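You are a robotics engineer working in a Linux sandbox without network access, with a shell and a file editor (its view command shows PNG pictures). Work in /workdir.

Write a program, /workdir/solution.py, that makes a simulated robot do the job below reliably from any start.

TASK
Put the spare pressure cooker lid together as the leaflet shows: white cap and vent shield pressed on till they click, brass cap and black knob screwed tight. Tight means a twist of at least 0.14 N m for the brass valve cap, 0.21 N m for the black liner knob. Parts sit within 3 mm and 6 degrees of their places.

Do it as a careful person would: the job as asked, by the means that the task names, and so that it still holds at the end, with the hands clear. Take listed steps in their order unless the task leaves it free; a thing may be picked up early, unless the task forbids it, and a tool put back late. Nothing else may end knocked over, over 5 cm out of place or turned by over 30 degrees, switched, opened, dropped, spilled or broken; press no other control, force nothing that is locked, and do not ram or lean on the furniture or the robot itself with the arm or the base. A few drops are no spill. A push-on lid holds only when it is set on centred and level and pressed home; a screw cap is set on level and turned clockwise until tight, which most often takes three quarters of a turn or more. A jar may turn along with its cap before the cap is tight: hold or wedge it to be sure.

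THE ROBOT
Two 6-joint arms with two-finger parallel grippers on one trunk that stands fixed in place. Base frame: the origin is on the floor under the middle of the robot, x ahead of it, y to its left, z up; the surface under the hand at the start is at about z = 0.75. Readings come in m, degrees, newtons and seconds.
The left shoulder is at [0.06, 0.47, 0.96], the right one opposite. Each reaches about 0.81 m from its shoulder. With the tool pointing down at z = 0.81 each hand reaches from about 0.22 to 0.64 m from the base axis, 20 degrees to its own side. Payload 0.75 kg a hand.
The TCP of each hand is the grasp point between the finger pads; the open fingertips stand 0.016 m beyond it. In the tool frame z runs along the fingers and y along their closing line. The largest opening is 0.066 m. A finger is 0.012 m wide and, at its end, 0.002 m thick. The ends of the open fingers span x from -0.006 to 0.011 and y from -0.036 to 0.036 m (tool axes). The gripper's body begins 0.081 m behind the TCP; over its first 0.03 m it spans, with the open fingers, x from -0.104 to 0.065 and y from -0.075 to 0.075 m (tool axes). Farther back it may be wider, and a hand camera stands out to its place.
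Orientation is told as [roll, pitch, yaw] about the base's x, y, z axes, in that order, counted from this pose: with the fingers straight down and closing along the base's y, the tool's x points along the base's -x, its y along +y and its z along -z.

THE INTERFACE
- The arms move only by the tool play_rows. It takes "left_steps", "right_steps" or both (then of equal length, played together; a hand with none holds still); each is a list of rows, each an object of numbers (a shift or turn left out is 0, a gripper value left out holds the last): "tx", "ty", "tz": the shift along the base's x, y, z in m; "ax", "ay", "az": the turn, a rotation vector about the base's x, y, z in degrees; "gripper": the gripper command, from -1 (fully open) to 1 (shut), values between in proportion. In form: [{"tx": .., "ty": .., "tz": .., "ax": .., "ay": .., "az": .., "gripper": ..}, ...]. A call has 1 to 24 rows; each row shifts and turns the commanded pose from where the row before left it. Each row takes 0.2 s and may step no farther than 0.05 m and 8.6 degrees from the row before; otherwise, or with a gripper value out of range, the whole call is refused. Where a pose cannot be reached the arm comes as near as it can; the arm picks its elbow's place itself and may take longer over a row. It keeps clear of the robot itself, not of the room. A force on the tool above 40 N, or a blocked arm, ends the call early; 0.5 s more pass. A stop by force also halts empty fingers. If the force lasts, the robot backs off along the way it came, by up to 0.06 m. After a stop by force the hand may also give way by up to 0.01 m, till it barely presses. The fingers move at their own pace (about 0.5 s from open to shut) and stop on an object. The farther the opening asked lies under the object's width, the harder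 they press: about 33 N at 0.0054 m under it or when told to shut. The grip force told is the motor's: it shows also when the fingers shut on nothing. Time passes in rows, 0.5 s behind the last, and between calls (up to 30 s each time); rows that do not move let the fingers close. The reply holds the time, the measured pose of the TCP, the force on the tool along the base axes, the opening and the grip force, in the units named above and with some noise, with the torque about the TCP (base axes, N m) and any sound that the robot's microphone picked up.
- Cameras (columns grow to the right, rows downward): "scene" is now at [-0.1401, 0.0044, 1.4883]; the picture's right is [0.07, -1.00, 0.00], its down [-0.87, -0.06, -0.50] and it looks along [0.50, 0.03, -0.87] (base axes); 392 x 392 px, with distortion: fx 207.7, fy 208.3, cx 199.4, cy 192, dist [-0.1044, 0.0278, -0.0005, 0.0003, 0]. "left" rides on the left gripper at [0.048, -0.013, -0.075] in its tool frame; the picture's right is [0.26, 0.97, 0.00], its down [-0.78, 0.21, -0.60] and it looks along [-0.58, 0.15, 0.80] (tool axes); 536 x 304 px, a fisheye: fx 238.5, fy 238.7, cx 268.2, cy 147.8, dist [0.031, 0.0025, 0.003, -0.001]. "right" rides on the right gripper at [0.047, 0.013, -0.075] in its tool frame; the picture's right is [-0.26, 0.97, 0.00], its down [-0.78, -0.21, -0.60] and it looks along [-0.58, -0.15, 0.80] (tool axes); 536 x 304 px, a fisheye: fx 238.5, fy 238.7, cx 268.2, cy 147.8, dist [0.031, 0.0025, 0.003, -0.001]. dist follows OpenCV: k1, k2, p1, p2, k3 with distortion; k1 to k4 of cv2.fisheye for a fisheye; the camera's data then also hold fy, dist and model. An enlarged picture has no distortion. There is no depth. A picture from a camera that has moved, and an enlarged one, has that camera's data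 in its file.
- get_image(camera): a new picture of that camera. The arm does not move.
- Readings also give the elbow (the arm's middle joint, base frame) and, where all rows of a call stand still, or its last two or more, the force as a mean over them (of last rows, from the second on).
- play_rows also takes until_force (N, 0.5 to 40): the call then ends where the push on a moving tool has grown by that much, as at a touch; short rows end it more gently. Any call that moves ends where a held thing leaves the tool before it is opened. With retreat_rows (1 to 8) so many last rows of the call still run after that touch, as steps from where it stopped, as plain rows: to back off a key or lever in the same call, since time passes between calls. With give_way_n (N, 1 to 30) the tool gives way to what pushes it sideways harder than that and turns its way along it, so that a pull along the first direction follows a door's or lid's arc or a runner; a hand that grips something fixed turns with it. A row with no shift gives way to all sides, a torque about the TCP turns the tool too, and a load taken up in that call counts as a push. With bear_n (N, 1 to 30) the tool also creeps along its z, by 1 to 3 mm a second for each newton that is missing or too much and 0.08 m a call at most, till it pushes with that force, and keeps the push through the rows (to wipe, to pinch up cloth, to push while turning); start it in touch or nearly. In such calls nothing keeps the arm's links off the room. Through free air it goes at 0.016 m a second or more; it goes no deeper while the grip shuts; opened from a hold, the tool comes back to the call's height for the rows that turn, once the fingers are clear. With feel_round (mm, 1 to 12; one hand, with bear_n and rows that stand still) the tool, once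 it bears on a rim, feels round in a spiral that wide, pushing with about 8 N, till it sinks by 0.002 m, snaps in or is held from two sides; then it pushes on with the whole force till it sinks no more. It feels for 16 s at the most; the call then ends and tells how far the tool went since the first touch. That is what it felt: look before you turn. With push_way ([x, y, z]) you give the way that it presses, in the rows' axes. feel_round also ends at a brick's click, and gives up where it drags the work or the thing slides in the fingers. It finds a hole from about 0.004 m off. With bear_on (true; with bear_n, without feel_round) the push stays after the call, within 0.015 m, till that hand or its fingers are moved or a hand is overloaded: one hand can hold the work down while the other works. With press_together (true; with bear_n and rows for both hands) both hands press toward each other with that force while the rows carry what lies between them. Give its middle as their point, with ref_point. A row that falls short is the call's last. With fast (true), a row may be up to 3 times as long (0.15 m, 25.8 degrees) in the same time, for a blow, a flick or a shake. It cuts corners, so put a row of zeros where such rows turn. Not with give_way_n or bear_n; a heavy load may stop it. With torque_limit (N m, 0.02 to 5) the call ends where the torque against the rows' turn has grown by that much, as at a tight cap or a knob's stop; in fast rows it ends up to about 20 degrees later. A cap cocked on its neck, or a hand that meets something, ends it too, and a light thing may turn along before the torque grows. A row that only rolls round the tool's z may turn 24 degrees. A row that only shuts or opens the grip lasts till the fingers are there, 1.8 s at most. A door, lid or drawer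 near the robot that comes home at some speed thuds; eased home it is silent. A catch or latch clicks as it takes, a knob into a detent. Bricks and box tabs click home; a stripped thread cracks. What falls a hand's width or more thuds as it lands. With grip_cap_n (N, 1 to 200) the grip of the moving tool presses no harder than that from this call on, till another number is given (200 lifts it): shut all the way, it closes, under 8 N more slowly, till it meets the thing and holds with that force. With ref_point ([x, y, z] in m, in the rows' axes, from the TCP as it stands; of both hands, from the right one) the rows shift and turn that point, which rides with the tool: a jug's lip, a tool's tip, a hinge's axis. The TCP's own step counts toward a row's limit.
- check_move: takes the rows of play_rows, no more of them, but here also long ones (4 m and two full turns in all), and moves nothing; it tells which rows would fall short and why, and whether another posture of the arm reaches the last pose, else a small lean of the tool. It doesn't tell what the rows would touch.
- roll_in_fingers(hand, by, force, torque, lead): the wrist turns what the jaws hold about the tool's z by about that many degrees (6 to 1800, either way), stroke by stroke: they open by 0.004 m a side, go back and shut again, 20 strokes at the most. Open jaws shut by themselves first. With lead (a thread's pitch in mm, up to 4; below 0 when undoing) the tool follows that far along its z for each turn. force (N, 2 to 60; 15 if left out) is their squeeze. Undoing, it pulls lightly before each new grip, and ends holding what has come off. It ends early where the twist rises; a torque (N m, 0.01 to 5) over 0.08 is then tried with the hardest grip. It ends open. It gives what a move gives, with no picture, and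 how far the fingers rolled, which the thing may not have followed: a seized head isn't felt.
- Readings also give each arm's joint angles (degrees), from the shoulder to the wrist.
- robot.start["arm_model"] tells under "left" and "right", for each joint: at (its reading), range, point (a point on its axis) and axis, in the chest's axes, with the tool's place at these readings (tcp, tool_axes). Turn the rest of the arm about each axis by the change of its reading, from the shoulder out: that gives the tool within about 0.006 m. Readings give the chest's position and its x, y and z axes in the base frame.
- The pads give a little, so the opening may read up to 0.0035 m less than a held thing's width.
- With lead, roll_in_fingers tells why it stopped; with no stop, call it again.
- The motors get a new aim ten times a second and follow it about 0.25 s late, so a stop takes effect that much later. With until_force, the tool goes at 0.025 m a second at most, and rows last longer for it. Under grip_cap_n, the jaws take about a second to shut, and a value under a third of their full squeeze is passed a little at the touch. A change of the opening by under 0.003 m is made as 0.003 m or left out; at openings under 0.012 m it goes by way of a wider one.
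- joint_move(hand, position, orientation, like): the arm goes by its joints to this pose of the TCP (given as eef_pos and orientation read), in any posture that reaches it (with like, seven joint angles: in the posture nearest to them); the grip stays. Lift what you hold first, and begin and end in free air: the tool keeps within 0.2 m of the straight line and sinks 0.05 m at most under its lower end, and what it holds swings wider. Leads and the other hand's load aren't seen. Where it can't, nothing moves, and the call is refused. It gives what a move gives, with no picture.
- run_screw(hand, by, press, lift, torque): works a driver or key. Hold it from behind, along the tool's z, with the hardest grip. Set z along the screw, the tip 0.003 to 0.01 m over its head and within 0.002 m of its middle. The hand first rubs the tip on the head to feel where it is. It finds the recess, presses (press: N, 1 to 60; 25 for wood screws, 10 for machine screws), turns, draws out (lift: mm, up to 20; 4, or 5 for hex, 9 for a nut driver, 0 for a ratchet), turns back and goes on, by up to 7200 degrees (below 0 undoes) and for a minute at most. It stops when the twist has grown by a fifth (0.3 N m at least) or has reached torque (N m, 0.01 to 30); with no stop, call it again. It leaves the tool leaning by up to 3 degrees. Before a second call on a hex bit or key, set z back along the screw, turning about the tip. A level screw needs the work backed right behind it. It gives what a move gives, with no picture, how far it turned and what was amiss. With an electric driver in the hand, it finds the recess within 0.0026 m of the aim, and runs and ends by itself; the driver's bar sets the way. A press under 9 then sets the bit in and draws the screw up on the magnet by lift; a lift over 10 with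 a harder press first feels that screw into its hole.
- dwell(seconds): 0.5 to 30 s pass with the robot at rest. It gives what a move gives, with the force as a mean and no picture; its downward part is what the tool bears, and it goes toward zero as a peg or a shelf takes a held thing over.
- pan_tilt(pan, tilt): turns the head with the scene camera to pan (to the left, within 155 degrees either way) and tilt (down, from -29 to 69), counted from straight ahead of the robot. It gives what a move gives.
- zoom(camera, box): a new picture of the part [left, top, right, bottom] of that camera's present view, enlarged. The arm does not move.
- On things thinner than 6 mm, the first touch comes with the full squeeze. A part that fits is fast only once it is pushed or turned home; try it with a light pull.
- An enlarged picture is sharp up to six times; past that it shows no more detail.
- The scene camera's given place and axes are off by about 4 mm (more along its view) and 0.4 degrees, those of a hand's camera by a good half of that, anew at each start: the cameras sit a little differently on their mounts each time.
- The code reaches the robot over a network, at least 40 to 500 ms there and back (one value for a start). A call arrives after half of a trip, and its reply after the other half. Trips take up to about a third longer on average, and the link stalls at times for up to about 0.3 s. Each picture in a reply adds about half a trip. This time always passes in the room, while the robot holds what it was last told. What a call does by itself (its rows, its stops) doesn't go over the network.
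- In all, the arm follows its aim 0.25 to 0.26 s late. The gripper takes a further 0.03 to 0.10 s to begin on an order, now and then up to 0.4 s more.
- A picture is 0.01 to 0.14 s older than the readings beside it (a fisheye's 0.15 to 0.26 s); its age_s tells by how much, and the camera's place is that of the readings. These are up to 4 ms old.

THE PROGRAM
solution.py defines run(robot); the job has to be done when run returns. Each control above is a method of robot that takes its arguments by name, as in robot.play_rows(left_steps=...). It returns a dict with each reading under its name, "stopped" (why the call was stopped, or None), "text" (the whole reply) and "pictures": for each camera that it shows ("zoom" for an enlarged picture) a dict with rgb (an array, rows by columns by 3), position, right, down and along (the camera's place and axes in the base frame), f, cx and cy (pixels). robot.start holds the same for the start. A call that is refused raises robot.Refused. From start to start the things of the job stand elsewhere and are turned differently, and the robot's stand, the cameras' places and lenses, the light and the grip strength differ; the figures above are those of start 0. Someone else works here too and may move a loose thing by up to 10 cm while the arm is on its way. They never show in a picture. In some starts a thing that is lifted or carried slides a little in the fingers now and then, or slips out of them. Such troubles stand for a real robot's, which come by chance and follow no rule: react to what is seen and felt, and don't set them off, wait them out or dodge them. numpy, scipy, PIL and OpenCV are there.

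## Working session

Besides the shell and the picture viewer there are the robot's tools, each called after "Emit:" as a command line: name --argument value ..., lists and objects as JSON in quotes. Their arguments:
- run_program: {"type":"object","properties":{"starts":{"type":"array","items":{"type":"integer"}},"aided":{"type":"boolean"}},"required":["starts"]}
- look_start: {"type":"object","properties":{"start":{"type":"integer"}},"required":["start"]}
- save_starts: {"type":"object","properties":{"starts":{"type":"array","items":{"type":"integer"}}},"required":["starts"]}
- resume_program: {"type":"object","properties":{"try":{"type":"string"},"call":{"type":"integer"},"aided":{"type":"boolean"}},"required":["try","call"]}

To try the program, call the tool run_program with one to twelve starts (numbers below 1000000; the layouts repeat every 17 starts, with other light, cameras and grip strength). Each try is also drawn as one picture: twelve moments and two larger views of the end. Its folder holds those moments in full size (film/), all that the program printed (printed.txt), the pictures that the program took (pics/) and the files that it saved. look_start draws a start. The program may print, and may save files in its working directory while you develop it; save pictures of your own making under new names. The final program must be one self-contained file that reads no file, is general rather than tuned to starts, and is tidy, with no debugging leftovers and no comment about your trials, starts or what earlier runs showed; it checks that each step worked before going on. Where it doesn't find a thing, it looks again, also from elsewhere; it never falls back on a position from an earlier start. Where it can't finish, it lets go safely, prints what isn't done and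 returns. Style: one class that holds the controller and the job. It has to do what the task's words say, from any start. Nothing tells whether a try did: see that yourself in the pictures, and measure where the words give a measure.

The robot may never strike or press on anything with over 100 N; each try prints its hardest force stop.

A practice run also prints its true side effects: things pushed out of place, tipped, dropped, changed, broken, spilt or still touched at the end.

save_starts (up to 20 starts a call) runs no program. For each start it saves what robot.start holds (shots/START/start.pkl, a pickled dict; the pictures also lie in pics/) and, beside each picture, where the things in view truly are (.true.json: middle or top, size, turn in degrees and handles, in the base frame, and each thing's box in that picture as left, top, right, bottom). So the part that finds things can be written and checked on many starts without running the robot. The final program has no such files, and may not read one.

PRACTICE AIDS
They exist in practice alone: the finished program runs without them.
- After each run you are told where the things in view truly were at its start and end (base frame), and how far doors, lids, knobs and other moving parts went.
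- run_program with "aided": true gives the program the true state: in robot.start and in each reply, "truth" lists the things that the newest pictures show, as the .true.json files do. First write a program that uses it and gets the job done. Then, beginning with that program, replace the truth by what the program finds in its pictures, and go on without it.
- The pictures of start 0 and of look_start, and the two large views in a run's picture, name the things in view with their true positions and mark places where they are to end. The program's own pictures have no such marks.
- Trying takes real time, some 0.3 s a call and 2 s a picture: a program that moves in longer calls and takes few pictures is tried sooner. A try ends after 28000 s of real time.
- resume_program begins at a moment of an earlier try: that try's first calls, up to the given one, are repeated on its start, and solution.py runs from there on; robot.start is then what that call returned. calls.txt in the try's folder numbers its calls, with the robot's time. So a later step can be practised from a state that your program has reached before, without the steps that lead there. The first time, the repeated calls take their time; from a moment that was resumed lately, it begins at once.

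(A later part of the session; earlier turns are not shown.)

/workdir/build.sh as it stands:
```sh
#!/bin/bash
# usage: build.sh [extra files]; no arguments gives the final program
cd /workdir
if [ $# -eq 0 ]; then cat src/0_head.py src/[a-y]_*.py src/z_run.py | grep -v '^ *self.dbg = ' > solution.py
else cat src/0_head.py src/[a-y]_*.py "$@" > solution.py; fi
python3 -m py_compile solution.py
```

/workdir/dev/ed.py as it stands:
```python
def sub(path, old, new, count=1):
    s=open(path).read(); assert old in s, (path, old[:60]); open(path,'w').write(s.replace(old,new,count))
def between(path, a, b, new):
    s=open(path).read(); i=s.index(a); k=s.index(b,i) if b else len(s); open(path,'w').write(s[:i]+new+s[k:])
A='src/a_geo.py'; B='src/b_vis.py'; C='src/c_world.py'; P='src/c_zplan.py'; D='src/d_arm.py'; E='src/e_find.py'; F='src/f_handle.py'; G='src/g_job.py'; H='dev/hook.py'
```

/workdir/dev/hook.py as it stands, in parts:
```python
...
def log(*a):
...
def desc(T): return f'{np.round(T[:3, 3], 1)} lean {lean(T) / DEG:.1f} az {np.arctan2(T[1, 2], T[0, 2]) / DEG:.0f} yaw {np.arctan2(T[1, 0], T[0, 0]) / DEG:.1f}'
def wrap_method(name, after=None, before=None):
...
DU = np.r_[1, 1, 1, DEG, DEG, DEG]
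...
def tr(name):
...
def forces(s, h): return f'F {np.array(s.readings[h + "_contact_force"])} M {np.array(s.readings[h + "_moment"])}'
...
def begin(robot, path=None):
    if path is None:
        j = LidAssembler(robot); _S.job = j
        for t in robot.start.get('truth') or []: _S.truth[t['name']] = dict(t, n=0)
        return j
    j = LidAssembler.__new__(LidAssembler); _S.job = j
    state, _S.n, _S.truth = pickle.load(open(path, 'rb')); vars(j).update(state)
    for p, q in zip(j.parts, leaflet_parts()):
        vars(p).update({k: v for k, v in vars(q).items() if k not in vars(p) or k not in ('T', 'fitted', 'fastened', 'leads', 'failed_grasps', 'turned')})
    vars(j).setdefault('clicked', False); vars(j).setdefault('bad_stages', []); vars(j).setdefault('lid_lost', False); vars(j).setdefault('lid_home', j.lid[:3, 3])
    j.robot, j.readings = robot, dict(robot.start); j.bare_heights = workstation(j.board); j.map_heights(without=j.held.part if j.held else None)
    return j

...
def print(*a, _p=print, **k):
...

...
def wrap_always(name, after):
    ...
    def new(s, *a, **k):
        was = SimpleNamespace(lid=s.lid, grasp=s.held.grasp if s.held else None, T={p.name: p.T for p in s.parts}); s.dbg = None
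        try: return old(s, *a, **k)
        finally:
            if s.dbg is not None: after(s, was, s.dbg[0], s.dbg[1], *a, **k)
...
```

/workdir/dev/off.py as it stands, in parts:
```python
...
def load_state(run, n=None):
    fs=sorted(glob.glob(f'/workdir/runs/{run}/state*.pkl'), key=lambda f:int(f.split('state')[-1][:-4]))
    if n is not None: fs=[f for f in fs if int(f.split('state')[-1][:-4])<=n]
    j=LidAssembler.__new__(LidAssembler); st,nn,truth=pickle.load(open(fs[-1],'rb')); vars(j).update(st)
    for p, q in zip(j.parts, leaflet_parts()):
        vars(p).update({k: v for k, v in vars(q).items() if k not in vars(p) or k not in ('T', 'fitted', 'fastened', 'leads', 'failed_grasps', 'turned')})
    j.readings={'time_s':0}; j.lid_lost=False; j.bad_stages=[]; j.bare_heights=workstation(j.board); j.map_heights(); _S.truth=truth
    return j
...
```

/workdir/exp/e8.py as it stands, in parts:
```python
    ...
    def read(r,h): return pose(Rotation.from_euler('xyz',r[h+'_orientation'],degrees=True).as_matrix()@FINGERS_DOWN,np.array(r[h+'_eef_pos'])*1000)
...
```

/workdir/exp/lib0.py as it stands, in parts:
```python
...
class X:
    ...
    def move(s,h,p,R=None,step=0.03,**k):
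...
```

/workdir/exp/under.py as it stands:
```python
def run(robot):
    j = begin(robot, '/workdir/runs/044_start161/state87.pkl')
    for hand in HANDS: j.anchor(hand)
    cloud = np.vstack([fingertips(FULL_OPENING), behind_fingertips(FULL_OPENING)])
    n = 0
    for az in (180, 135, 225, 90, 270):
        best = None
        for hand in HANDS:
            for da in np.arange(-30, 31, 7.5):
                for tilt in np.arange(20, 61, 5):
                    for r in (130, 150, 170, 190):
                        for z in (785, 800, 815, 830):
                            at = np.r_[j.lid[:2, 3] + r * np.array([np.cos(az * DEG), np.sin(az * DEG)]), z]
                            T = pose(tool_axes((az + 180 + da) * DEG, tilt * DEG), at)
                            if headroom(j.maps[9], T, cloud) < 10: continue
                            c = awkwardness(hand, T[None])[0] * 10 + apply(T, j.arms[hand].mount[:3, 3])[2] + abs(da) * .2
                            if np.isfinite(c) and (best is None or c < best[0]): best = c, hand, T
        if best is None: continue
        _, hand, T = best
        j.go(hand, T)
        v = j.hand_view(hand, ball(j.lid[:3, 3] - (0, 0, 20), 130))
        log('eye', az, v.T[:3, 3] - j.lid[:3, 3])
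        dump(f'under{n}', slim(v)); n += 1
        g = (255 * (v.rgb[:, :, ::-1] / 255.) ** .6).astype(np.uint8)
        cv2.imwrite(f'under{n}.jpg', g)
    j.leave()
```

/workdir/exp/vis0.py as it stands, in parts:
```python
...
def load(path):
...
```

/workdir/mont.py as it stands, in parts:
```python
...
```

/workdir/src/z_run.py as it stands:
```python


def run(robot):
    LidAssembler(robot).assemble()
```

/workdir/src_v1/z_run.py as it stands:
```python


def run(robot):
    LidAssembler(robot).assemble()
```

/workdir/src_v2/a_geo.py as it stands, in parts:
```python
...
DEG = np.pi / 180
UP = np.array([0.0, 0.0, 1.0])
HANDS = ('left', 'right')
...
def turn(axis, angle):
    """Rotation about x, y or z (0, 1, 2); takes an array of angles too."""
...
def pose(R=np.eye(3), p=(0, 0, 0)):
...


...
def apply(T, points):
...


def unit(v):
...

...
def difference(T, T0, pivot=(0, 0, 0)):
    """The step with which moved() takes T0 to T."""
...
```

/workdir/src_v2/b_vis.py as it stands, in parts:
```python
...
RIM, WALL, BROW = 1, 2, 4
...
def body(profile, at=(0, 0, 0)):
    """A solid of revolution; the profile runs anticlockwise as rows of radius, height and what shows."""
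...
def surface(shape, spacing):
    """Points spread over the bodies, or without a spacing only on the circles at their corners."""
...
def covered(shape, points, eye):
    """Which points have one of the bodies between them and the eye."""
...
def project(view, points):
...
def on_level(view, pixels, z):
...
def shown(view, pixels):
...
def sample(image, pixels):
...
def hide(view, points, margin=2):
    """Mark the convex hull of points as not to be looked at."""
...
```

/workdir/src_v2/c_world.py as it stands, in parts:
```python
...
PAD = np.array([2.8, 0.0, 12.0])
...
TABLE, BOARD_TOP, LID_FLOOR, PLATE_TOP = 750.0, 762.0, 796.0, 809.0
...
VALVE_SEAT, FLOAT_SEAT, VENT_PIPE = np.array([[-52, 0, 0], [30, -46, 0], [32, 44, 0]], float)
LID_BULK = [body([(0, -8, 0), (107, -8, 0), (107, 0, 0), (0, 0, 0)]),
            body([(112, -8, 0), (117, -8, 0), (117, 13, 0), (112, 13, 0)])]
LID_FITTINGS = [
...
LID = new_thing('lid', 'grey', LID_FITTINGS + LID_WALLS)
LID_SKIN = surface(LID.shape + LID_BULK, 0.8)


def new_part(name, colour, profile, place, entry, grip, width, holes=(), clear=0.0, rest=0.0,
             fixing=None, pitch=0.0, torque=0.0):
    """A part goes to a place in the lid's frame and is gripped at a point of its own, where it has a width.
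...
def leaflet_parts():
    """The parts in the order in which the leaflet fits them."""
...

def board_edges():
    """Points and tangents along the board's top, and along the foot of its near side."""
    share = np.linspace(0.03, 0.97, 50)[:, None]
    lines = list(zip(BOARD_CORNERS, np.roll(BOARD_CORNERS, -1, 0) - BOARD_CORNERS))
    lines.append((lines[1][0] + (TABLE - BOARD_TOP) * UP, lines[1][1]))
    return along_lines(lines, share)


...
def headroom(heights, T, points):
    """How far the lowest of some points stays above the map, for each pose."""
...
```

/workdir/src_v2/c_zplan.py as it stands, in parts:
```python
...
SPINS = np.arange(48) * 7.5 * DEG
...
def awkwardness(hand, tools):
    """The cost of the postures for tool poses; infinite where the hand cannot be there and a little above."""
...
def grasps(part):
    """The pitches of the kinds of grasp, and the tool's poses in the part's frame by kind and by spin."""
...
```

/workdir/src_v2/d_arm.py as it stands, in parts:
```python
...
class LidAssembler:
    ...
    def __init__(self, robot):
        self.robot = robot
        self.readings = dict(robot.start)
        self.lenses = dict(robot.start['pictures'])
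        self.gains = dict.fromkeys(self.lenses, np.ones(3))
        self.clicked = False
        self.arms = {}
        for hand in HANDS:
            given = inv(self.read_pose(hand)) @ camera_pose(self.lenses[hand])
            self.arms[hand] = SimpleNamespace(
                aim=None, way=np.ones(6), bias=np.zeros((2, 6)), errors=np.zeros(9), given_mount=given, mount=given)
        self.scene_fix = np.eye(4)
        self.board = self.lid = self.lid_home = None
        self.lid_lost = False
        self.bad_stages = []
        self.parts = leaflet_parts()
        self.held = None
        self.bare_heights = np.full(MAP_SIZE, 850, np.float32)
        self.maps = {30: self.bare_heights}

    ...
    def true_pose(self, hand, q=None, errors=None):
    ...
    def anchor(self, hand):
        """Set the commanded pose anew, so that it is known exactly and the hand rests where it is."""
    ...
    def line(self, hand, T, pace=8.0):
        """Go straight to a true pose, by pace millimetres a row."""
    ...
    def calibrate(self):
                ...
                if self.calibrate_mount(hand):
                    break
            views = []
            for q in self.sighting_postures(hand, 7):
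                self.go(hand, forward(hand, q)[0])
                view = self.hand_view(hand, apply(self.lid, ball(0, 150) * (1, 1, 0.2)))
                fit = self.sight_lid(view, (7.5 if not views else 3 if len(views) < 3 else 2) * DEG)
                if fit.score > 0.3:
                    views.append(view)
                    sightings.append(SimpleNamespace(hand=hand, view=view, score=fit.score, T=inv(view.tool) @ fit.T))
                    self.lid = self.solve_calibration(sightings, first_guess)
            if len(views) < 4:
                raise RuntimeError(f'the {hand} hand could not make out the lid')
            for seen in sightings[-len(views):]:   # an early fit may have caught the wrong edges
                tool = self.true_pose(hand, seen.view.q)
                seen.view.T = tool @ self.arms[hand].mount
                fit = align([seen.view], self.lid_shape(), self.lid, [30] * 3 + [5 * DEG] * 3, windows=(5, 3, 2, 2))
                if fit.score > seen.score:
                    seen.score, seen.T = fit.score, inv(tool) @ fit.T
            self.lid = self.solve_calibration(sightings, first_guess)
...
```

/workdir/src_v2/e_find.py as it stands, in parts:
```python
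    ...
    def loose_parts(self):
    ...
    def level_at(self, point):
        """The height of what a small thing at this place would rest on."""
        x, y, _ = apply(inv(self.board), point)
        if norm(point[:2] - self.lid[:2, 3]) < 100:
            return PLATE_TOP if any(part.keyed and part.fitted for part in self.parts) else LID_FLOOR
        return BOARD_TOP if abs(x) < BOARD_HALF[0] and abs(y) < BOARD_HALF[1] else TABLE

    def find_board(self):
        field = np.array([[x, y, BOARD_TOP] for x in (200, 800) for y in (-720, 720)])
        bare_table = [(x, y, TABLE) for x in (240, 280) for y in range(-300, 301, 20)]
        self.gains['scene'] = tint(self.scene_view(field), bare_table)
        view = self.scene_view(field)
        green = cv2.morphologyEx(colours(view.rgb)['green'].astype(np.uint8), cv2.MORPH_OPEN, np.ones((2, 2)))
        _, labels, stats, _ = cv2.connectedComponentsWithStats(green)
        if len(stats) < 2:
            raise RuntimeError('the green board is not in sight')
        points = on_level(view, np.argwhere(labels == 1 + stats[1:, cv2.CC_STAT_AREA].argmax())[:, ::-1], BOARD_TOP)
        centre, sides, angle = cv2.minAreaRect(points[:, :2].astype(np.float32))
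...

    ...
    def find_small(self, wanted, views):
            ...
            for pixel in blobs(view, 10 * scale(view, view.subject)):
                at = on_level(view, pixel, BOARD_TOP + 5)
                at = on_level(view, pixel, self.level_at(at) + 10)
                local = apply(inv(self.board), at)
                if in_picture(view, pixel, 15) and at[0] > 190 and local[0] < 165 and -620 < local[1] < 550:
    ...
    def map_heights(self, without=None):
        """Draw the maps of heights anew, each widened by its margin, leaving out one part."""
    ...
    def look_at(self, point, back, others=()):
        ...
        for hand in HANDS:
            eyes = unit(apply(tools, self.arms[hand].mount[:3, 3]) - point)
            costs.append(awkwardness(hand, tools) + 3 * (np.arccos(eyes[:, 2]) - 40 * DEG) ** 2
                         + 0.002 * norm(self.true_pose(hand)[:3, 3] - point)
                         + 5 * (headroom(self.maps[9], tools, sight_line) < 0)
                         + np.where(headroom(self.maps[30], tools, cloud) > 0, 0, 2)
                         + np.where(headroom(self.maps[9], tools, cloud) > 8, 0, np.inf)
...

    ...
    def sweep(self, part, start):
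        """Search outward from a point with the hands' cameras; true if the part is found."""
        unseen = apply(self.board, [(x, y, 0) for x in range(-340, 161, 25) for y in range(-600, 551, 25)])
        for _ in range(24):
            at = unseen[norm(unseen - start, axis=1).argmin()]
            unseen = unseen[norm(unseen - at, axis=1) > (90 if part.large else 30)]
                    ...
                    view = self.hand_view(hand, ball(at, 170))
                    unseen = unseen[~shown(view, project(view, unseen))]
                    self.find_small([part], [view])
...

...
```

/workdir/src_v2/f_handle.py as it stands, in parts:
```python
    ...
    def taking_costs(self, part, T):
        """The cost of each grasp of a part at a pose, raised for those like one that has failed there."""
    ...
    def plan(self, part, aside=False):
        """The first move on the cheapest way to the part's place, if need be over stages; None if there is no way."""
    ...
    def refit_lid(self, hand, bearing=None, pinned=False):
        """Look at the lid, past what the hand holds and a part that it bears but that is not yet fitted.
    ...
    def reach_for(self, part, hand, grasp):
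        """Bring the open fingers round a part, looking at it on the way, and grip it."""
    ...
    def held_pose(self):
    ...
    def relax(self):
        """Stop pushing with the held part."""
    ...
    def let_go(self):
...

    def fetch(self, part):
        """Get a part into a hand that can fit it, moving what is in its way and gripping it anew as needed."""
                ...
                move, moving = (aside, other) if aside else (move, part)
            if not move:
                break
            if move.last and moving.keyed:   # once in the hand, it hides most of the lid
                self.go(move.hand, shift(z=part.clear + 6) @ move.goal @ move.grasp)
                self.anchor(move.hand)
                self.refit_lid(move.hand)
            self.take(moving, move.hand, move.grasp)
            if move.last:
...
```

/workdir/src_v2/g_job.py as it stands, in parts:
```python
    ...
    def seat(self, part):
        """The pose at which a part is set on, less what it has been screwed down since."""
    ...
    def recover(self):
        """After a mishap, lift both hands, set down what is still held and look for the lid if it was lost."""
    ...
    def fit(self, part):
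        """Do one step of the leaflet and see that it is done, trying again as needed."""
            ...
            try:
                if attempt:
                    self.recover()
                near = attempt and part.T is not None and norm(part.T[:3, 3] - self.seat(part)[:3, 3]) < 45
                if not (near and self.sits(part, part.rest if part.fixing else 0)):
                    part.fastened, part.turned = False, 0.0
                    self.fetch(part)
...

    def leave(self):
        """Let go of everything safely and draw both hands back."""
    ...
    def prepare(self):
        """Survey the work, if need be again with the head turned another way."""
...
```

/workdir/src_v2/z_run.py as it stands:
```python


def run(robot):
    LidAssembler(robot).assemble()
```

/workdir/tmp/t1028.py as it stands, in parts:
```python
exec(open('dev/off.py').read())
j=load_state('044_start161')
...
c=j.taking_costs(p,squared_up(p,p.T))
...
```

View /workdir/tmp/m.jpg

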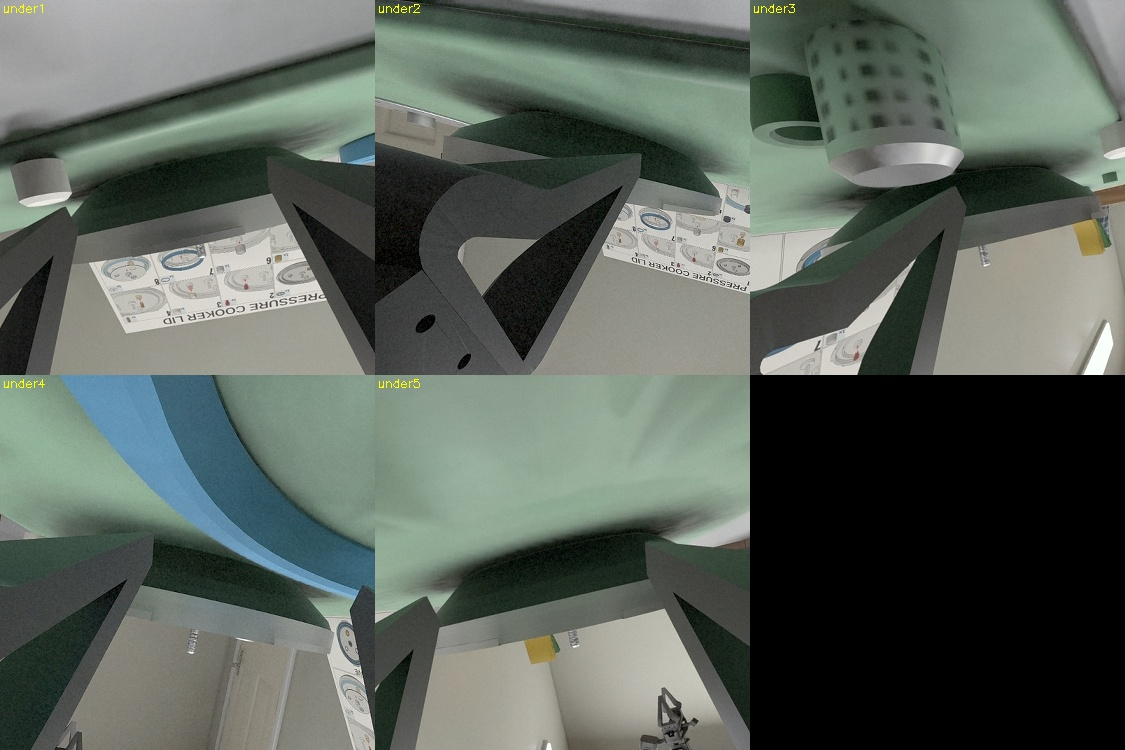

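```bash
cd /workdir; cat > tmp/prof.py <<'E'
exec(open('dev/off.py').read())
j=load_state('044_start161')
ims=[]
for n in (0,3,4):
    v=pickle.load(open(f'runs/047_start161/under{n}.pkl','rb'))
    e=v.T[:3,3]-j.lid[:3,3]; d=norm(e[:2]); u=np.r_[e[:2]/d,0]; w=np.cross(UP,u)
    Z,R=np.meshgrid(np.arange(44,-44,-.2),np.arange(-130,130,.2),indexing='ij')
    P=j.lid[:3,3]+Z[...,None]*UP+(R*R/d)[...,None]*u+(R*np.sqrt(1-(R/d)**2))[...,None]*w
    im=sample(v.rgb,project(v,P)); im=(255*(im[:,:,::-1]/255.)**.5).astype(np.uint8).copy()
    for r in range(-120,121,20):
        x=int((r+130)*5); cv2.line(im,(x,0),(x,440),(0,255,255),1); cv2.putText(im,str(r),(x+2,12),0,.45,(0,0,255),1)
    for z in (13,0,-10,-20,-34):
        y=int((44-z)*5); cv2.line(im,(0,y),(1300,y),(0,255,255),1); cv2.putText(im,str(z),(2,y-2),0,.45,(0,0,255),1)
    ims.append(im)
cv2.imwrite('tmp/m.jpg',np.vstack(ims))
E
python3 tmp/prof.py
```

```text
(no output)
```

View /workdir/tmp/m.jpg

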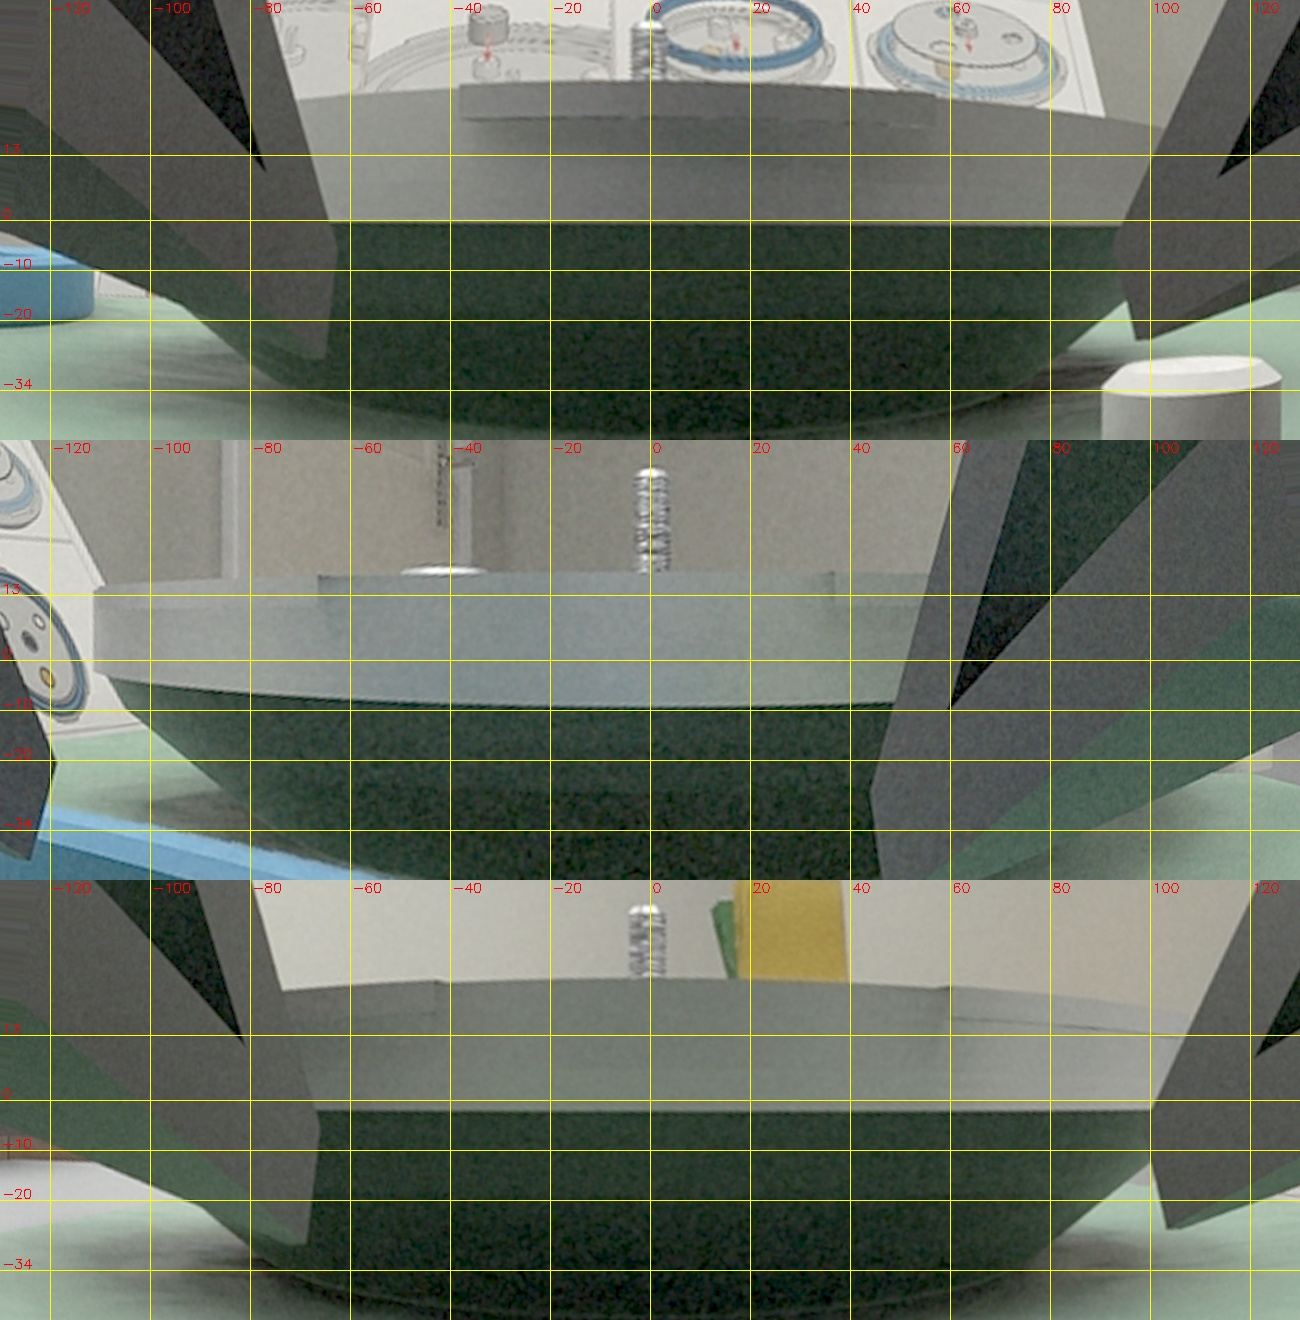

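```bash
cd /workdir; grep -n "LID_BULK\|LID_SKIN\|lid_home" src/*.py; python3 - <<'E'
exec(open('dev/ed.py').read())
sub(C,"""LID_BULK = [body([(0, -8, 0), (107, -8, 0), (107, 0, 0), (0, 0, 0)]),
            body([(112, -8, 0), (117, -8, 0), (117, 13, 0), (112, 13, 0)])]""",
"""LID_BULK = [body([(0, -34, 0), (72, -34, 0), (111, -2, 0), (111, 8, 0), (117, 8, 0), (117, 13, 0), (107.6, 13, 0),
                  (107.6, 0, 0), (0, 0, 0)])]""")
sub(C,"""LID_SKIN = surface(LID.shape + LID_BULK, 0.8)
""","""LID_SKIN = surface(LID.shape + LID_BULK, 0.8)
LID_RIM = np.array([point for point in surface(LID_BULK, None) if point[2] > -5])
""")
sub(C,'''def board_edges():''','''def lid_stud():
    """The end of the lid's stud, as a part by which the lid can be drawn along."""
    return new_part('stud', 'grey', [(0, 0, 0), (3.95, 0, WALL), (3.95, 8.3, BROW), (3.15, 9.1, RIM), (0, 9.1, 0)],
                    place=(0, 0, 28), entry=0, grip=(0, 0, 6.5), width=7.9)


def board_edges():''')
sub(D,"""        self.parts = leaflet_parts()
""","""        self.parts, self.stud = leaflet_parts(), lid_stud()
""")
sub(E,'''    def find_board(self):''','''    def under_lid(self, points, eyes):
        """Whether the lid comes between points and eyes."""
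        return covered(LID_BULK, *np.broadcast_arrays(apply(inv(self.lid), points), apply(inv(self.lid), eyes)))

    def find_board(self):''')
sub(E,'''            eyes = unit(apply(tools, self.arms[hand].mount[:3, 3]) - point)
''','''            cameras = apply(tools, self.arms[hand].mount[:3, 3])
            eyes = unit(cameras - point)
''')
sub(E,'''                         + 5 * (headroom(self.maps[9], tools, sight_line) < 0)
''','''                         + 5 * (headroom(self.maps[9], tools, sight_line) < 0) + 6 * self.under_lid(point, cameras)
''')
sub(E,'''            views.append(view)
            tilt = 3 * DEG''','''            views.append(view)
            if not part.large and centre[2] < LID_FLOOR - 10:
                hide(view, apply(self.lid, LID_RIM))
            tilt = 3 * DEG''')
sub(E,'''        for _ in range(24):
            at = unseen''','''        unseen[:, 2] = [self.level_at(at) + 6 for at in unseen]
        for _ in range(24):
            at = unseen''')
sub(E,"unseen = unseen[~shown(view, project(view, unseen))]","unseen = unseen[~shown(view, project(view, unseen)) | self.under_lid(unseen, view.T[:3, 3])]")
sub(F,'''    def fetch(self, part):''','''    def lid_can_go(self, place):
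        """Whether the lid can be drawn to a place without closing in on a loose part."""
        points = [point[:2] for part in self.loose_parts() if part.T is not None for point in apply(part.T, part.hull)]
        return all(norm(point - place[:2]) >= min(norm(point - self.lid[:2, 3]), 122) for point in points)

    def draw_lid(self, place):
        """Draw the lid over the board by its stud."""
        stud, step = self.stud, (place - self.lid[:3, 3]) * (1, 1, 0)
        self.map_heights()
        stud.T = self.seat(stud)
        pitch, holds = grasps(stud)
        costs = self.taking_costs(stud, stud.T) + [awkwardness(hand, pose(p=step) @ stud.T @ holds) for hand in HANDS]
        costs += ((pitch[:, None] - 25 * DEG) / (30 * DEG)) ** 2
        if np.isinf(costs.min()):
            raise RuntimeError('no hand can draw the lid along')
        side, kind, spin = np.unravel_index(costs.argmin(), costs.shape)
        hand = HANDS[side]
        self.reach_for(stud, hand, holds[kind, spin])
        stud.failed_grasps.pop()
        self.held.seated = True
        aim = goal = pose(p=step) @ self.true_pose(hand)
        for _ in range(4):   # the soft arm stays behind its aim
            self.line(hand, aim, 2)
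            left = (goal - self.true_pose(hand))[:3, 3] * (1, 1, 0)
            self.lid = pose(p=(self.held_pose() - self.seat(stud))[:3, 3] * (1, 1, 0)) @ self.lid
            if norm(left) < 4:
                break
            aim = pose(p=unit(left) * min(norm(left), 12)) @ aim
        self.relax()
        self.let_go()
        self.anchor(hand)
        self.refit_lid(hand)
        self.map_heights()

    def room_for(self, part):
        """A place for the lid, near its own and far from a part, at which the part can be fetched; or else None."""
        lid, places = self.lid, self.lid_home + 36 * turn(2, SPINS[::3])[:, :, 0]
        places = [place for place in places if self.lid_can_go(place)]
        try:
            for place in sorted(places, key=lambda place: -norm(place - apply(part.T, part.middle))):
                self.lid = pose(lid[:3, :3], place)
                if self.plan(part):
                    return place
        finally:
            self.lid = lid

    def fetch(self, part):''')
sub(F,'''            if not move:
                break
            if move.last and moving.keyed:''','''            if not move:
                place = self.room_for(part)
                if place is None:
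                    break
                self.draw_lid(place)
                continue
            if move.last and moving.keyed:''')
sub(G,'''                if attempt:
                    self.recover()
''','''                if attempt:
                    self.recover()
                elif norm(self.lid[:3, 3] - self.lid_home) > 28 and self.lid_can_go(self.lid_home):
                    self.draw_lid(self.lid_home)
''')
sub(H,"vars(j).setdefault('clicked', False);","vars(j).setdefault('stud', lid_stud()); vars(j).setdefault('clicked', False);")
sub('dev/off.py',"j.readings={'time_s':0};","j.stud=lid_stud(); j.readings={'time_s':0};")
open(H,'a').write('''
wrap_method('draw_lid', lambda s, r, place: log('DRAWN', place.round(1), desc(s.lid), tr('spare cooker lid')), lambda s, place: log('DRAW', desc(s.lid), '->', place.round(1)))
def _line(s, r, h, T, *a, **k):
    if s.held and s.held.part is s.stud: log('  drag left', (difference(T, s.true_pose(h), PAD) / DU).round(1), forces(s, h), tr('spare cooker lid'))
wrap_method('line', _line)
''')
E
cat > exp/r1028.py <<'E'
def run(robot):
    j = begin(robot)
    j.prepare()
    for part in j.parts[:3]:
        j.fit(part)
    j.leave()
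E
./build.sh dev/hook.py exp/r1028.py; python3 tmp/t1028.py | tail -1; cat >> tmp/t1028.py <<'E'
t=time.time(); print(j.room_for(p)-j.lid_home, time.time()-t)
j.map_heights(); s=j.stud; s.T=j.seat(s); pitch,holds=grasps(s)
for fitted in (0,7):
    for q in j.parts[:fitted]: q.fitted=True
    j.map_heights(); c=j.taking_costs(s,s.T)
    for h in (0,1): print(HANDS[h],[(round(a/DEG),round(float(x),1)) for a,x in zip(pitch,c[h].min(-1)) if np.isfinite(x)])
E
python3 tmp/t1028.py | tail -5
```

```text
src/c_world.py:51:LID_BULK = [body([(0, -8, 0), (107, -8, 0), (107, 0, 0), (0, 0, 0)]),
src/c_world.py:73:LID_SKIN = surface(LID.shape + LID_BULK, 0.8)
src/d_arm.py:59:        self.board = self.lid = self.lid_home = None
src/d_arm.py:355:        self.scene_fix, self.lid_home = pose(p=self.lid[:3, 3] - first_guess[:3, 3]), self.lid[:3, 3]
src/e_find.py:111:        points = [apply(self.lid, LID_SKIN)] + [apply(squared_up(part, self.place_of(part)), part.skin)
src/g_job.py:101:        strayed = (self.lid[:3, 3] - self.lid_home) * (1, 1, 0)
src/g_job.py:168:        seen = ~covered(self.lid_shape() + LID_BULK, points + part.place, apply(inv(self.lid), view.T[:3, 3]))
None
[25.46 25.46  0.  ] 0.1436774730682373
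left [(-55, 2.2), (-50, 1.7), (-45, 1.9), (-40, 2.3), (40, 1.6), (45, 1.3), (50, 1.4), (55, 1.7), (60, 2.1)]
right [(-55, 1.4), (-50, 0.9), (-45, 0.9), (-40, 0.9), (-35, 1.0), (-30, 1.0), (-25, 1.3), (-20, 1.4), (-15, 1.7), (15, 1.2), (20, 0.9), (25, 0.8), (30, 0.8), (35, 0.9), (40, 0.8), (45, 0.8), (50, 0.9), (55, 1.0), (60, 1.4)]
left [(-55, 2.3), (-50, 1.7), (-45, 1.9), (-40, 2.7), (40, 1.8), (45, 1.6), (50, 1.5), (55, 1.7), (60, 2.1)]
right [(-55, 1.6), (-50, 1.5), (-45, 1.4), (-40, 1.3), (-30, 1.2), (-25, 1.3), (-20, 1.4), (-15, 1.7), (15, 1.2), (20, 0.9), (25, 0.8), (30, 0.8), (40, 0.9), (45, 1.1), (50, 1.3), (55, 1.5), (60, 1.7)]
```

```bash
cd /workdir; tail -3 runs/046_start1028/calls.txt; cat > exp/r1028.py <<'E'
def run(robot):
    robot.start['pictures'] = {c: robot.get_image(camera=c)['pictures'][c] for c in ('scene', 'left', 'right')}
    j = begin(robot)
    j.prepare()
    j.parts[0].fitted = True; j.parts[0].T = j.seat(j.parts[0])
    for part in j.parts[1:3]:
        j.fit(part)
    j.leave()
E
./build.sh dev/hook.py exp/r1028.py
```

```text
197 371.3 s play_rows
198 376.7 s play_rows
199 377.7 s play_rows
```

Emit:
resume_program --try "046_start1028" --call 199 --aided true

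```text
start 1028: the program crashed; ended at 736 s after 192 calls; force stops 0; side effects: none; picture: runs/048_start1028/film.png
truly, at the start (base frame, m): red float middle [0.337, 0.018, 0.762], turned -12.0 degrees; safety valve plunger middle [0.359, -0.123, 0.763], turned 50.0 degrees; blue sealing ring middle [0.598, 0.185, 0.772], turned 165.0 degrees; aluminum liner plate middle [0.61, -0.441, 0.771], turned 142.0 degrees; white float cap middle [0.396, -0.119, 0.769], turned -134.0 degrees; brass valve cap middle [0.371, -0.3, 0.763], turned 86.0 degrees; vent shield middle [0.43, -0.23, 0.774], turned -128.0 degrees; black liner knob middle [0.367, -0.411, 0.76], turned 7.0 degrees; spare cooker lid middle [0.538, -0.07, 0.797], turned -90.0 degrees
truly, at the end (base frame, m): red float middle [0.568, -0.116, 0.811], turned 3.0 degrees; blue sealing ring middle [0.598, 0.185, 0.772], turned 165.0 degrees; aluminum liner plate middle [0.61, -0.441, 0.771], turned 141.0 degrees; white float cap middle [0.443, -0.147, 0.769], turned -121.0 degrees; brass valve cap middle [0.371, -0.3, 0.763], turned 86.0 degrees; vent shield middle [0.43, -0.23, 0.774], turned -128.0 degrees; black liner knob middle [0.367, -0.411, 0.76], turned 7.0 degrees; spare cooker lid middle [0.538, -0.07, 0.797], turned -90.0 degrees; green prep board middle [0.563, -0.07, 0.762], turned -90.0 degrees; cooker lid leaflet middle [0.838, -0.07, 0.883], turned -90.0 degrees; tray divider middle [0.373, 0.691, 0.788], turned -90.0 degrees; tray divider middle [0.338, 0.691, 0.788], turned -90.0 degrees; linen tray middle [0.583, 0.691, 0.775], turned -90.0 degrees
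white cap: 'stud'
white cap: 'stud'
white cap: 'stud'
white cap: 'stud'
white cap: 'stud'
white cap: 'stud'
white cap: 'stud'
white cap: 'stud'
Traceback (most recent call last):
  File "solution.py", line 2171, in run
    j.fit(part)
    ~~~~~^^^^^^
  File "solution.py", line 2063, in new
    r = old(self, *a, **k)
  File "solution.py", line 1997, in fit
    raise RuntimeError(f'the {part.name} could not be fitted')
RuntimeError: the white cap could not be fitted
```

```bash
cd /workdir; sed -i "s/T={p.name: p.T for p in s.parts})/T={p.name: p.T for p in s.parts + [s.stud]})/" dev/hook.py; grep -n "inspect\|SURVEYED\|leads\|DRAW\|PLAN" runs/048_start1028/log.txt | cut -c1-220 | head -30; ls runs/048_start1028/*.pkl; sed -n '198,204p' runs/048_start1028/calls.txt; wc -l runs/048_start1028/calls.txt; python3 mont.py tmp/m.jpg 6 1 $(ls runs/048_start1028/v*_loose.jpg | head -6)
```

```text
1:[18 381s] leads [('red float', [(0.91, array([ 626., -129.,  768.]))]), ('white cap', [(0.61, array([ 453., -152.,  770.])), (0.48, array([ 525., -165.,  772.]))]), ('plunger', [(0.83, array([ 368., -128.,  763.])), (0
6:[63 505s] inspect black knob True [ 369.8 -412.5  760.5] lean 0.3 (truth [ 367. -411.  760.] tilt 0 yaw 7.0 @63)
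8:[68 519s] inspect brass cap True [ 373.8 -301.2  764.4] lean 89.8 (truth [ 371. -300.  763.] tilt 90 yaw 86.0 @68)
10:[71 527s] inspect vent shield True [ 432.3 -230.7  775.5] lean 0.3 (truth [ 430. -230.  774.] tilt 0 yaw -128.0 @71)
12:[73 532s] inspect white cap True [ 445.  -147.5  770.6] lean 0.1 (truth [ 443. -147.  769.] tilt 0 yaw -121.0 @73)
13:[75 537s] inspect red float False (truth [ 568. -116.  811.] tilt 0 yaw 3.0 @59)
14:[85 543s] leads [('red float', [(0.91, array([ 619., -127.,  768.]))])]
15:[88 552s] inspect red float False (truth [ 568. -116.  811.] tilt 0 yaw 3.0 @84)
16:[98 558s] leads [('red float', [(0.91, array([ 619., -127.,  768.]))])]
17:[100 565s] inspect red float False (truth [ 568. -116.  811.] tilt 0 yaw 3.0 @97)
19:[103 573s] inspect plunger True [ 361.5 -124.2  763.7] lean 1.0 (truth [ 359. -123.  763.] tilt 0 yaw 50.0 @103)
20:[111 595s] SURVEYED real 582
22:[116 609s] inspect white cap True [ 444.9 -147.7  770.6] lean 0.1 (truth [ 443. -147.  769.] tilt 0 yaw -121.0 @116)
23:[116 609s] PLAN none white cap
24:[116 609s] PLAN white cap right last pitch 30 q pick [ 29.  39.  94.  42.  44. -99.] put [35. 50. 59.  2. 41. -4.] [595.2 -91.6 817. ] lean 0.0 az 84 yaw -60.0
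25:[116 609s] DRAW [539.7 -71.1 796. ] lean 0.0 az 0 yaw -0.0 -> [565.2 -45.6 796. ]
53:[125 622s] inspect white cap True [ 444.8 -147.5  770.4] lean 0.1 (truth [ 443. -147.  769.] tilt 0 yaw -121.0 @125)
54:[125 622s] PLAN none white cap
55:[125 622s] PLAN white cap right last pitch 30 q pick [ 29.  39.  94.  42.  44. -99.] put [35. 50. 59.  2. 41. -4.] [595.2 -91.6 817. ] lean 0.0 az 84 yaw -60.0
56:[125 622s] DRAW [539.7 -71.1 796. ] lean 0.0 az 0 yaw -0.0 -> [565.2 -45.6 796. ]
84:[134 635s] inspect white cap True [ 445.  -147.5  770.6] lean 0.1 (truth [ 443. -147.  769.] tilt 0 yaw -121.0 @134)
85:[134 635s] PLAN none white cap
86:[134 635s] PLAN white cap right last pitch 30 q pick [ 29.  39.  94.  42.  44. -99.] put [35. 50. 59.  2. 41. -4.] [595.2 -91.6 817. ] lean 0.0 az 84 yaw -60.0
87:[134 635s] DRAW [539.7 -71.1 796. ] lean 0.0 az 0 yaw -0.0 -> [565.2 -45.6 796. ]
115:[143 651s] inspect white cap True [ 444.9 -147.6  770.4] lean 0.1 (truth [ 443. -147.  769.] tilt 0 yaw -121.0 @143)
116:[143 651s] PLAN none white cap
117:[143 651s] PLAN white cap right last pitch 30 q pick [ 29.  39.  94.  42.  44. -99.] put [35. 50. 59.  2. 41. -4.] [595.2 -91.6 817. ] lean 0.0 az 84 yaw -60.0
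118:[143 651s] DRAW [539.7 -71.1 796. ] lean 0.0 az 0 yaw -0.0 -> [565.2 -45.6 796. ]
146:[152 667s] inspect white cap True [ 445.  -147.6  770.8] lean 0.1 (truth [ 443. -147.  769.] tilt 0 yaw -121.0 @152)
147:[152 667s] PLAN none white cap
runs/048_start1028/state111.pkl
198 376.7 s play_rows
199 377.7 s play_rows
200 377.8 s get_image
201 378.2 s get_image
202 378.4 s get_image
203 379.3 s joint_move
204 380.1 s joint_move
391 runs/048_start1028/calls.txtls: cannot access 'runs/048_start1028/v*_loose.jpg': No such file or directory
Traceback (most recent call last):
  File "/workdir/mont.py", line 13, in <module>
    mont(sys.argv[4:], sys.argv[1], int(sys.argv[2]), float(sys.argv[3]))
    ~~~~^^^^^^^^^^^^^^^^^^^^^^^^^^^^^^^^^^^^^^^^^^^^^^^^^^^^^^^^^^^^^^^^^
  File "/workdir/mont.py", line 5, in mont
    h=max(i.shape[0] for i in ims); w=max(i.shape[1] for i in ims)
ValueError: max() iterable argument is empty
```

```bash
cd /workdir; grep -n "level_at" src/*.py; python3 - <<'E'
exec(open('dev/ed.py').read())
sub(E,'''        """The height of what a small thing at this place would rest on."""
        x, y, _ = apply(inv(self.board), point)
        if norm(point[:2] - self.lid[:2, 3]) < 100:''','''        """The height of what a small thing at this point would rest on; it may be in the lid or under its edge."""
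        x, y, _ = apply(inv(self.board), point)
        if norm(point[:2] - self.lid[:2, 3]) < 104 and point[2] > LID_FLOOR - 12:''')
sub(E,'''                at = on_level(view, pixel, BOARD_TOP + 5)
                at = on_level(view, pixel, self.level_at(at) + 10)
''','''                at = on_level(view, pixel, LID_FLOOR + 10)
                if self.level_at(at) < LID_FLOOR:
                    at = on_level(view, pixel, BOARD_TOP + 5)
                at = on_level(view, pixel, self.level_at(at) + 10)
''')
sub(E,'''        unseen = apply(self.board, [(x, y, 0) for x in range(-340, 161, 25) for y in range(-600, 551, 25)])
        unseen[:, 2] =''','''        unseen = apply(self.board, [(x, y, 40) for x in range(-340, 161, 25) for y in range(-600, 551, 25)])
        unseen[:, 2] =''')
E
cat > exp/r1028.py <<'E'
def run(robot):
    j = begin(robot, '/workdir/runs/048_start1028/state111.pkl')
    j.parts[0].fitted = True; j.parts[0].T = j.seat(j.parts[0])
    for part in j.parts[1:3]:
        j.fit(part)
    j.leave()
E
./build.sh dev/hook.py exp/r1028.py; sed -n '312,314p' runs/048_start1028/calls.txt
```

```text
src/e_find.py:7:    def level_at(self, point):
src/e_find.py:93:                at = on_level(view, pixel, self.level_at(at) + 10)
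src/e_find.py:104:                starts = [laid(part, R, at, self.level_at(at)) for R in attitudes((0, 90, 180), 10)]
src/e_find.py:177:            levels = {self.level_at(at) for at in ball(centre, 18)}
src/e_find.py:181:        poses = [laid(part, np.eye(3), centre, self.level_at(centre))]
src/e_find.py:236:        unseen[:, 2] = [self.level_at(at) + 6 for at in unseen]
src/e_find.py:241:                found = self.follow_leads(part, [laid(part, np.eye(3), at, self.level_at(at))])
src/f_handle.py:12:            level = self.level_at(np.r_[at, 0])
src/f_handle.py:271:            poses = np.array([laid(part, R @ part.T[:3, :3], at, self.level_at(at))
312 595.0 s play_rows
313 595.0 s zoom
314 600.8 s play_rows
```

Emit:
resume_program --try "048_start1028" --call 313 --aided true

```text
start 1028: the program ran to its end; ended at 771 s after 113 calls; force stops 0; side effects: none; picture: runs/049_start1028/film.png
truly, at the start (base frame, m): red float middle [0.337, 0.018, 0.762], turned -12.0 degrees; safety valve plunger middle [0.359, -0.123, 0.763], turned 50.0 degrees; blue sealing ring middle [0.598, 0.185, 0.772], turned 165.0 degrees; aluminum liner plate middle [0.61, -0.441, 0.771], turned 142.0 degrees; white float cap middle [0.396, -0.119, 0.769], turned -134.0 degrees; brass valve cap middle [0.371, -0.3, 0.763], turned 86.0 degrees; vent shield middle [0.43, -0.23, 0.774], turned -128.0 degrees; black liner knob middle [0.367, -0.411, 0.76], turned 7.0 degrees; spare cooker lid middle [0.538, -0.07, 0.797], turned -90.0 degrees
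truly, at the end (base frame, m): red float middle [0.57, -0.112, 0.811], turned 5.0 degrees; safety valve plunger middle [0.486, -0.07, 0.811], turned 113.0 degrees; blue sealing ring middle [0.598, 0.185, 0.772], turned 165.0 degrees; aluminum liner plate middle [0.61, -0.441, 0.771], turned 142.0 degrees; white float cap middle [0.57, -0.112, 0.823], turned -172.0 degrees; brass valve cap middle [0.371, -0.3, 0.763], turned 86.0 degrees; vent shield middle [0.43, -0.23, 0.774], turned -128.0 degrees; black liner knob middle [0.367, -0.411, 0.76], turned 7.0 degrees; tray divider middle [0.373, 0.691, 0.788], turned -90.0 degrees; tray divider middle [0.338, 0.691, 0.788], turned -90.0 degrees; linen tray middle [0.583, 0.691, 0.775], turned -90.0 degrees
```

```bash
cd /workdir; grep -v "lower\|TEXT" runs/049_start1028/log.txt | cut -c1-230 | head -60; python3 mont.py tmp/m.jpg 4 1 $(ls runs/049_start1028/v*_loose.jpg | head -6) $(ls runs/049_start1028/v*_lid.jpg | head -1) $(ls runs/049_start1028/v*_insp.jpg | head -1)
```

```text
[116 609s]  board [565.2 -70.2 761.9] lean 0.0 az 137 yaw 0.4
[116 609s] inspect white cap True [ 445.1 -147.7  770.5] lean 0.1 (truth [ 443. -147.  769.] tilt 0 yaw -121.0 @116)
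[116 609s] PLAN none white cap
[116 609s] PLAN white cap right last pitch 30 q pick [ 29.  39.  94.  42.  44. -99.] put [35. 50. 59.  2. 41. -4.] [595.2 -91.6 817. ] lean 0.0 az 84 yaw -60.0
[116 609s] DRAW [539.7 -71.1 796. ] lean 0.0 az 0 yaw -0.0 -> [565.2 -45.6 796. ]
[117 611s]  fingers 23.9 -> 24.1 F 0.1
[120 615s]  loose 0.63 [ 0.27 -0.18 -0.15 -0.15  0.13 -0.  ]
[122 617s]  loose 0.64 [ 0.52  1.14 -0.52 -0.45  0.26  0.01]
[123 619s]  settle 1x 1.0 [ 0.9 -0.2  0.4 -0.  -0.1  0.1] 
[125 622s]  settle 1x 0.4 [ 0.  -0.3  0.6  0.1 -0.2  0.1] 
[126 623s]  fingers 0.0 -> 7.1 F 24.3
[127 628s]   drag left [ 0.4  3.6  1.7  0.4 -0.5  0.5] F [-11.4  -9.7   4. ] M [-0.06  0.26 -0.01] (truth [562. -50. 797.] tilt 0 yaw -90.0 @127)
[129 631s]  fingers 23.9 -> 24.1 F 0.0
[129 631s]  released
[132 634s]  lidfit 0.72 [-1.37 -3.37  0.26  0.03  0.17  0.11]
[132 634s] DRAWN [565.2 -45.6 796. ] [563.6 -51.3 796.3] lean 0.2 az -9 yaw 0.1 (truth [562. -50. 797.] tilt 0 yaw -90.0 @132)
[134 639s]  board [565.2 -70.2 761.9] lean 0.0 az 137 yaw 0.4
[134 639s] inspect white cap True [ 445.  -147.4  770.3] lean 0.1 (truth [ 443. -147.  769.] tilt 0 yaw -121.0 @134)
[134 639s] PLAN white cap right last pitch 30 q pick [ 30.  37.  97.  44.  39. -94.] put [34. 49. 61.  3. 40. -5.] [593.7 -97.3 817.1] lean 0.2 az -9 yaw -52.4
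[135 641s]  fingers 36.5 -> 36.0 F 0.0
[138 645s]  loose 0.70 [ 0.18  0.23  0.35  0.18 -0.16 -0.01]
[140 648s]  loose 0.72 [-0.18 -0.27 -0.09 -0.05  0.07  0.  ]
[141 649s]  settle 1x 1.1 [-0.2  0.9 -0.9  0.4 -0.4  0.5] 
[143 652s]  settle 1x 0.8 [-0.1 -0.5  0.9  0.1 -0.1 -0.2] 
[144 654s]  fingers 0.0 -> 15.6 F 24.1
[146 656s]  held 0.75 [-0.89 -0.16 -0.18 -0.18 -0.34  0.23]
[149 662s]  held 0.86 [ 0.26  0.19 -0.46  0.04 -0.13 -0.02]
[150 662s]  lidfit 0.59 [ 0.19  0.14  0.07  0.41 -0.01  0.12]
[154 669s]  settle 3x 1.0 [-0.2 -0.9 -0.6 -0.1 -0.1 -0.1] 
[155 669s]  held 0.85 [ 0.06  0.06 -0.21 -0.02 -0.02  0.02]
[156 669s]  lidfit 0.59 [-0.19 -0.07 -0.05  0.03  0.04  1.04]
[163 679s]  settle 7x 0.4 [ 0.2 -0.3 -0.1 -0.1 -0.1 -0.2] 
[171 691s]  fingers 36.5 -> 36.0 F 0.0
[171 691s]  released (truth [592. -96. 823.] tilt 0 yaw -174.0 @171)
[173 694s]  lidfit 0.64 [-0.21 -0.01 -0.09 -0.14  0.04 -1.12]
[173 694s] SITS white cap 0.6 score 0.73 col 1.00 [ 0.3  0.2  0.6 -0.  -0.4 -0. ] (truth [592. -96. 823.] tilt 0 yaw -174.0 @173) (truth [562. -50. 797.] tilt 0 yaw -90.0 @173)
[173 694s] FITTED white cap real 327
[173 694s] DRAW [563.4 -51.3 796.2] lean 0.4 az -52 yaw 0.1 -> [539.7 -71.1 796. ]
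[174 695s]  fingers 23.9 -> 24.1 F 0.2
[177 700s]  loose 0.59 [ 2.03  0.61 -1.38 -0.29  0.31  0.04]
[179 702s]  loose 0.61 [ 1.13  0.41 -0.98 -0.4   0.04  0.06]
[181 705s]  settle 2x 1.4 [-1.   1.   0.3  0.   0.   0.1] 
[182 707s]  settle 0x 0.6 [ 0.6 -0.  -0.2  0.2 -0.1  0.2] 
[183 708s]  fingers 0.0 -> 7.1 F 23.7
[184 712s]   drag left [ 0.8 -1.8 -0.4 -0.5  0.1  0.1] F [ 7.6  7.6 -6.3] M [ 0.14 -0.21  0.  ] (truth [538. -68. 797.] tilt 0 yaw -88.0 @184)
[186 716s]  fingers 23.9 -> 24.1 F 0.0
[186 716s]  released
[189 719s]  lidfit 0.68 [-2.23 -1.55  0.23 -0.26 -0.13  2.53]
[189 719s] DRAWN [539.7 -71.1 796. ] [539.5 -68.9 796.4] lean 0.1 az -21 yaw 2.6 (truth [538. -68. 797.] tilt 0 yaw -88.0 @189)
[191 723s]  board [566.2 -70.2 761.9] lean 0.0 az 137 yaw 0.4
[191 723s] inspect plunger True [ 361.5 -124.5  763.8] lean 1.0 (truth [ 359. -123.  763.] tilt 0 yaw 50.0 @191)
[191 723s] PLAN plunger right last pitch 20 q pick [ 57.  34.  98. -26.  47.  97.] put [43. 41. 73. -1. 45.  4.] [487.6 -71.3 798.5] lean 0.1 az -21 yaw 62.6
[192 725s]  fingers 26.0 -> 27.2 F 0.1
[195 728s]  loose 0.77 [-0.25  0.33  0.18  0.02 -0.23 -0.04]
[197 730s]  loose 0.79 [-0.23  0.08  0.39 -0.05 -0.05 -0.  ]
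[198 732s]  settle 1x 1.1 [-0.1  0.1 -1.9 -0.1  0.1  0.7] 
[199 734s]  settle 0x 0.6 [ 0.5  0.   0.5  0.1 -0.1 -0.2] 
[200 735s]  fingers 0.0 -> 8.5 F 23.8
[202 737s]  held 0.80 [ 0.06 -0.    0.27 -0.09  0.06  0.03]
[205 744s]  held 0.70 [ 0.07 -0.04  0.07  0.    0.2   0.  ]
```

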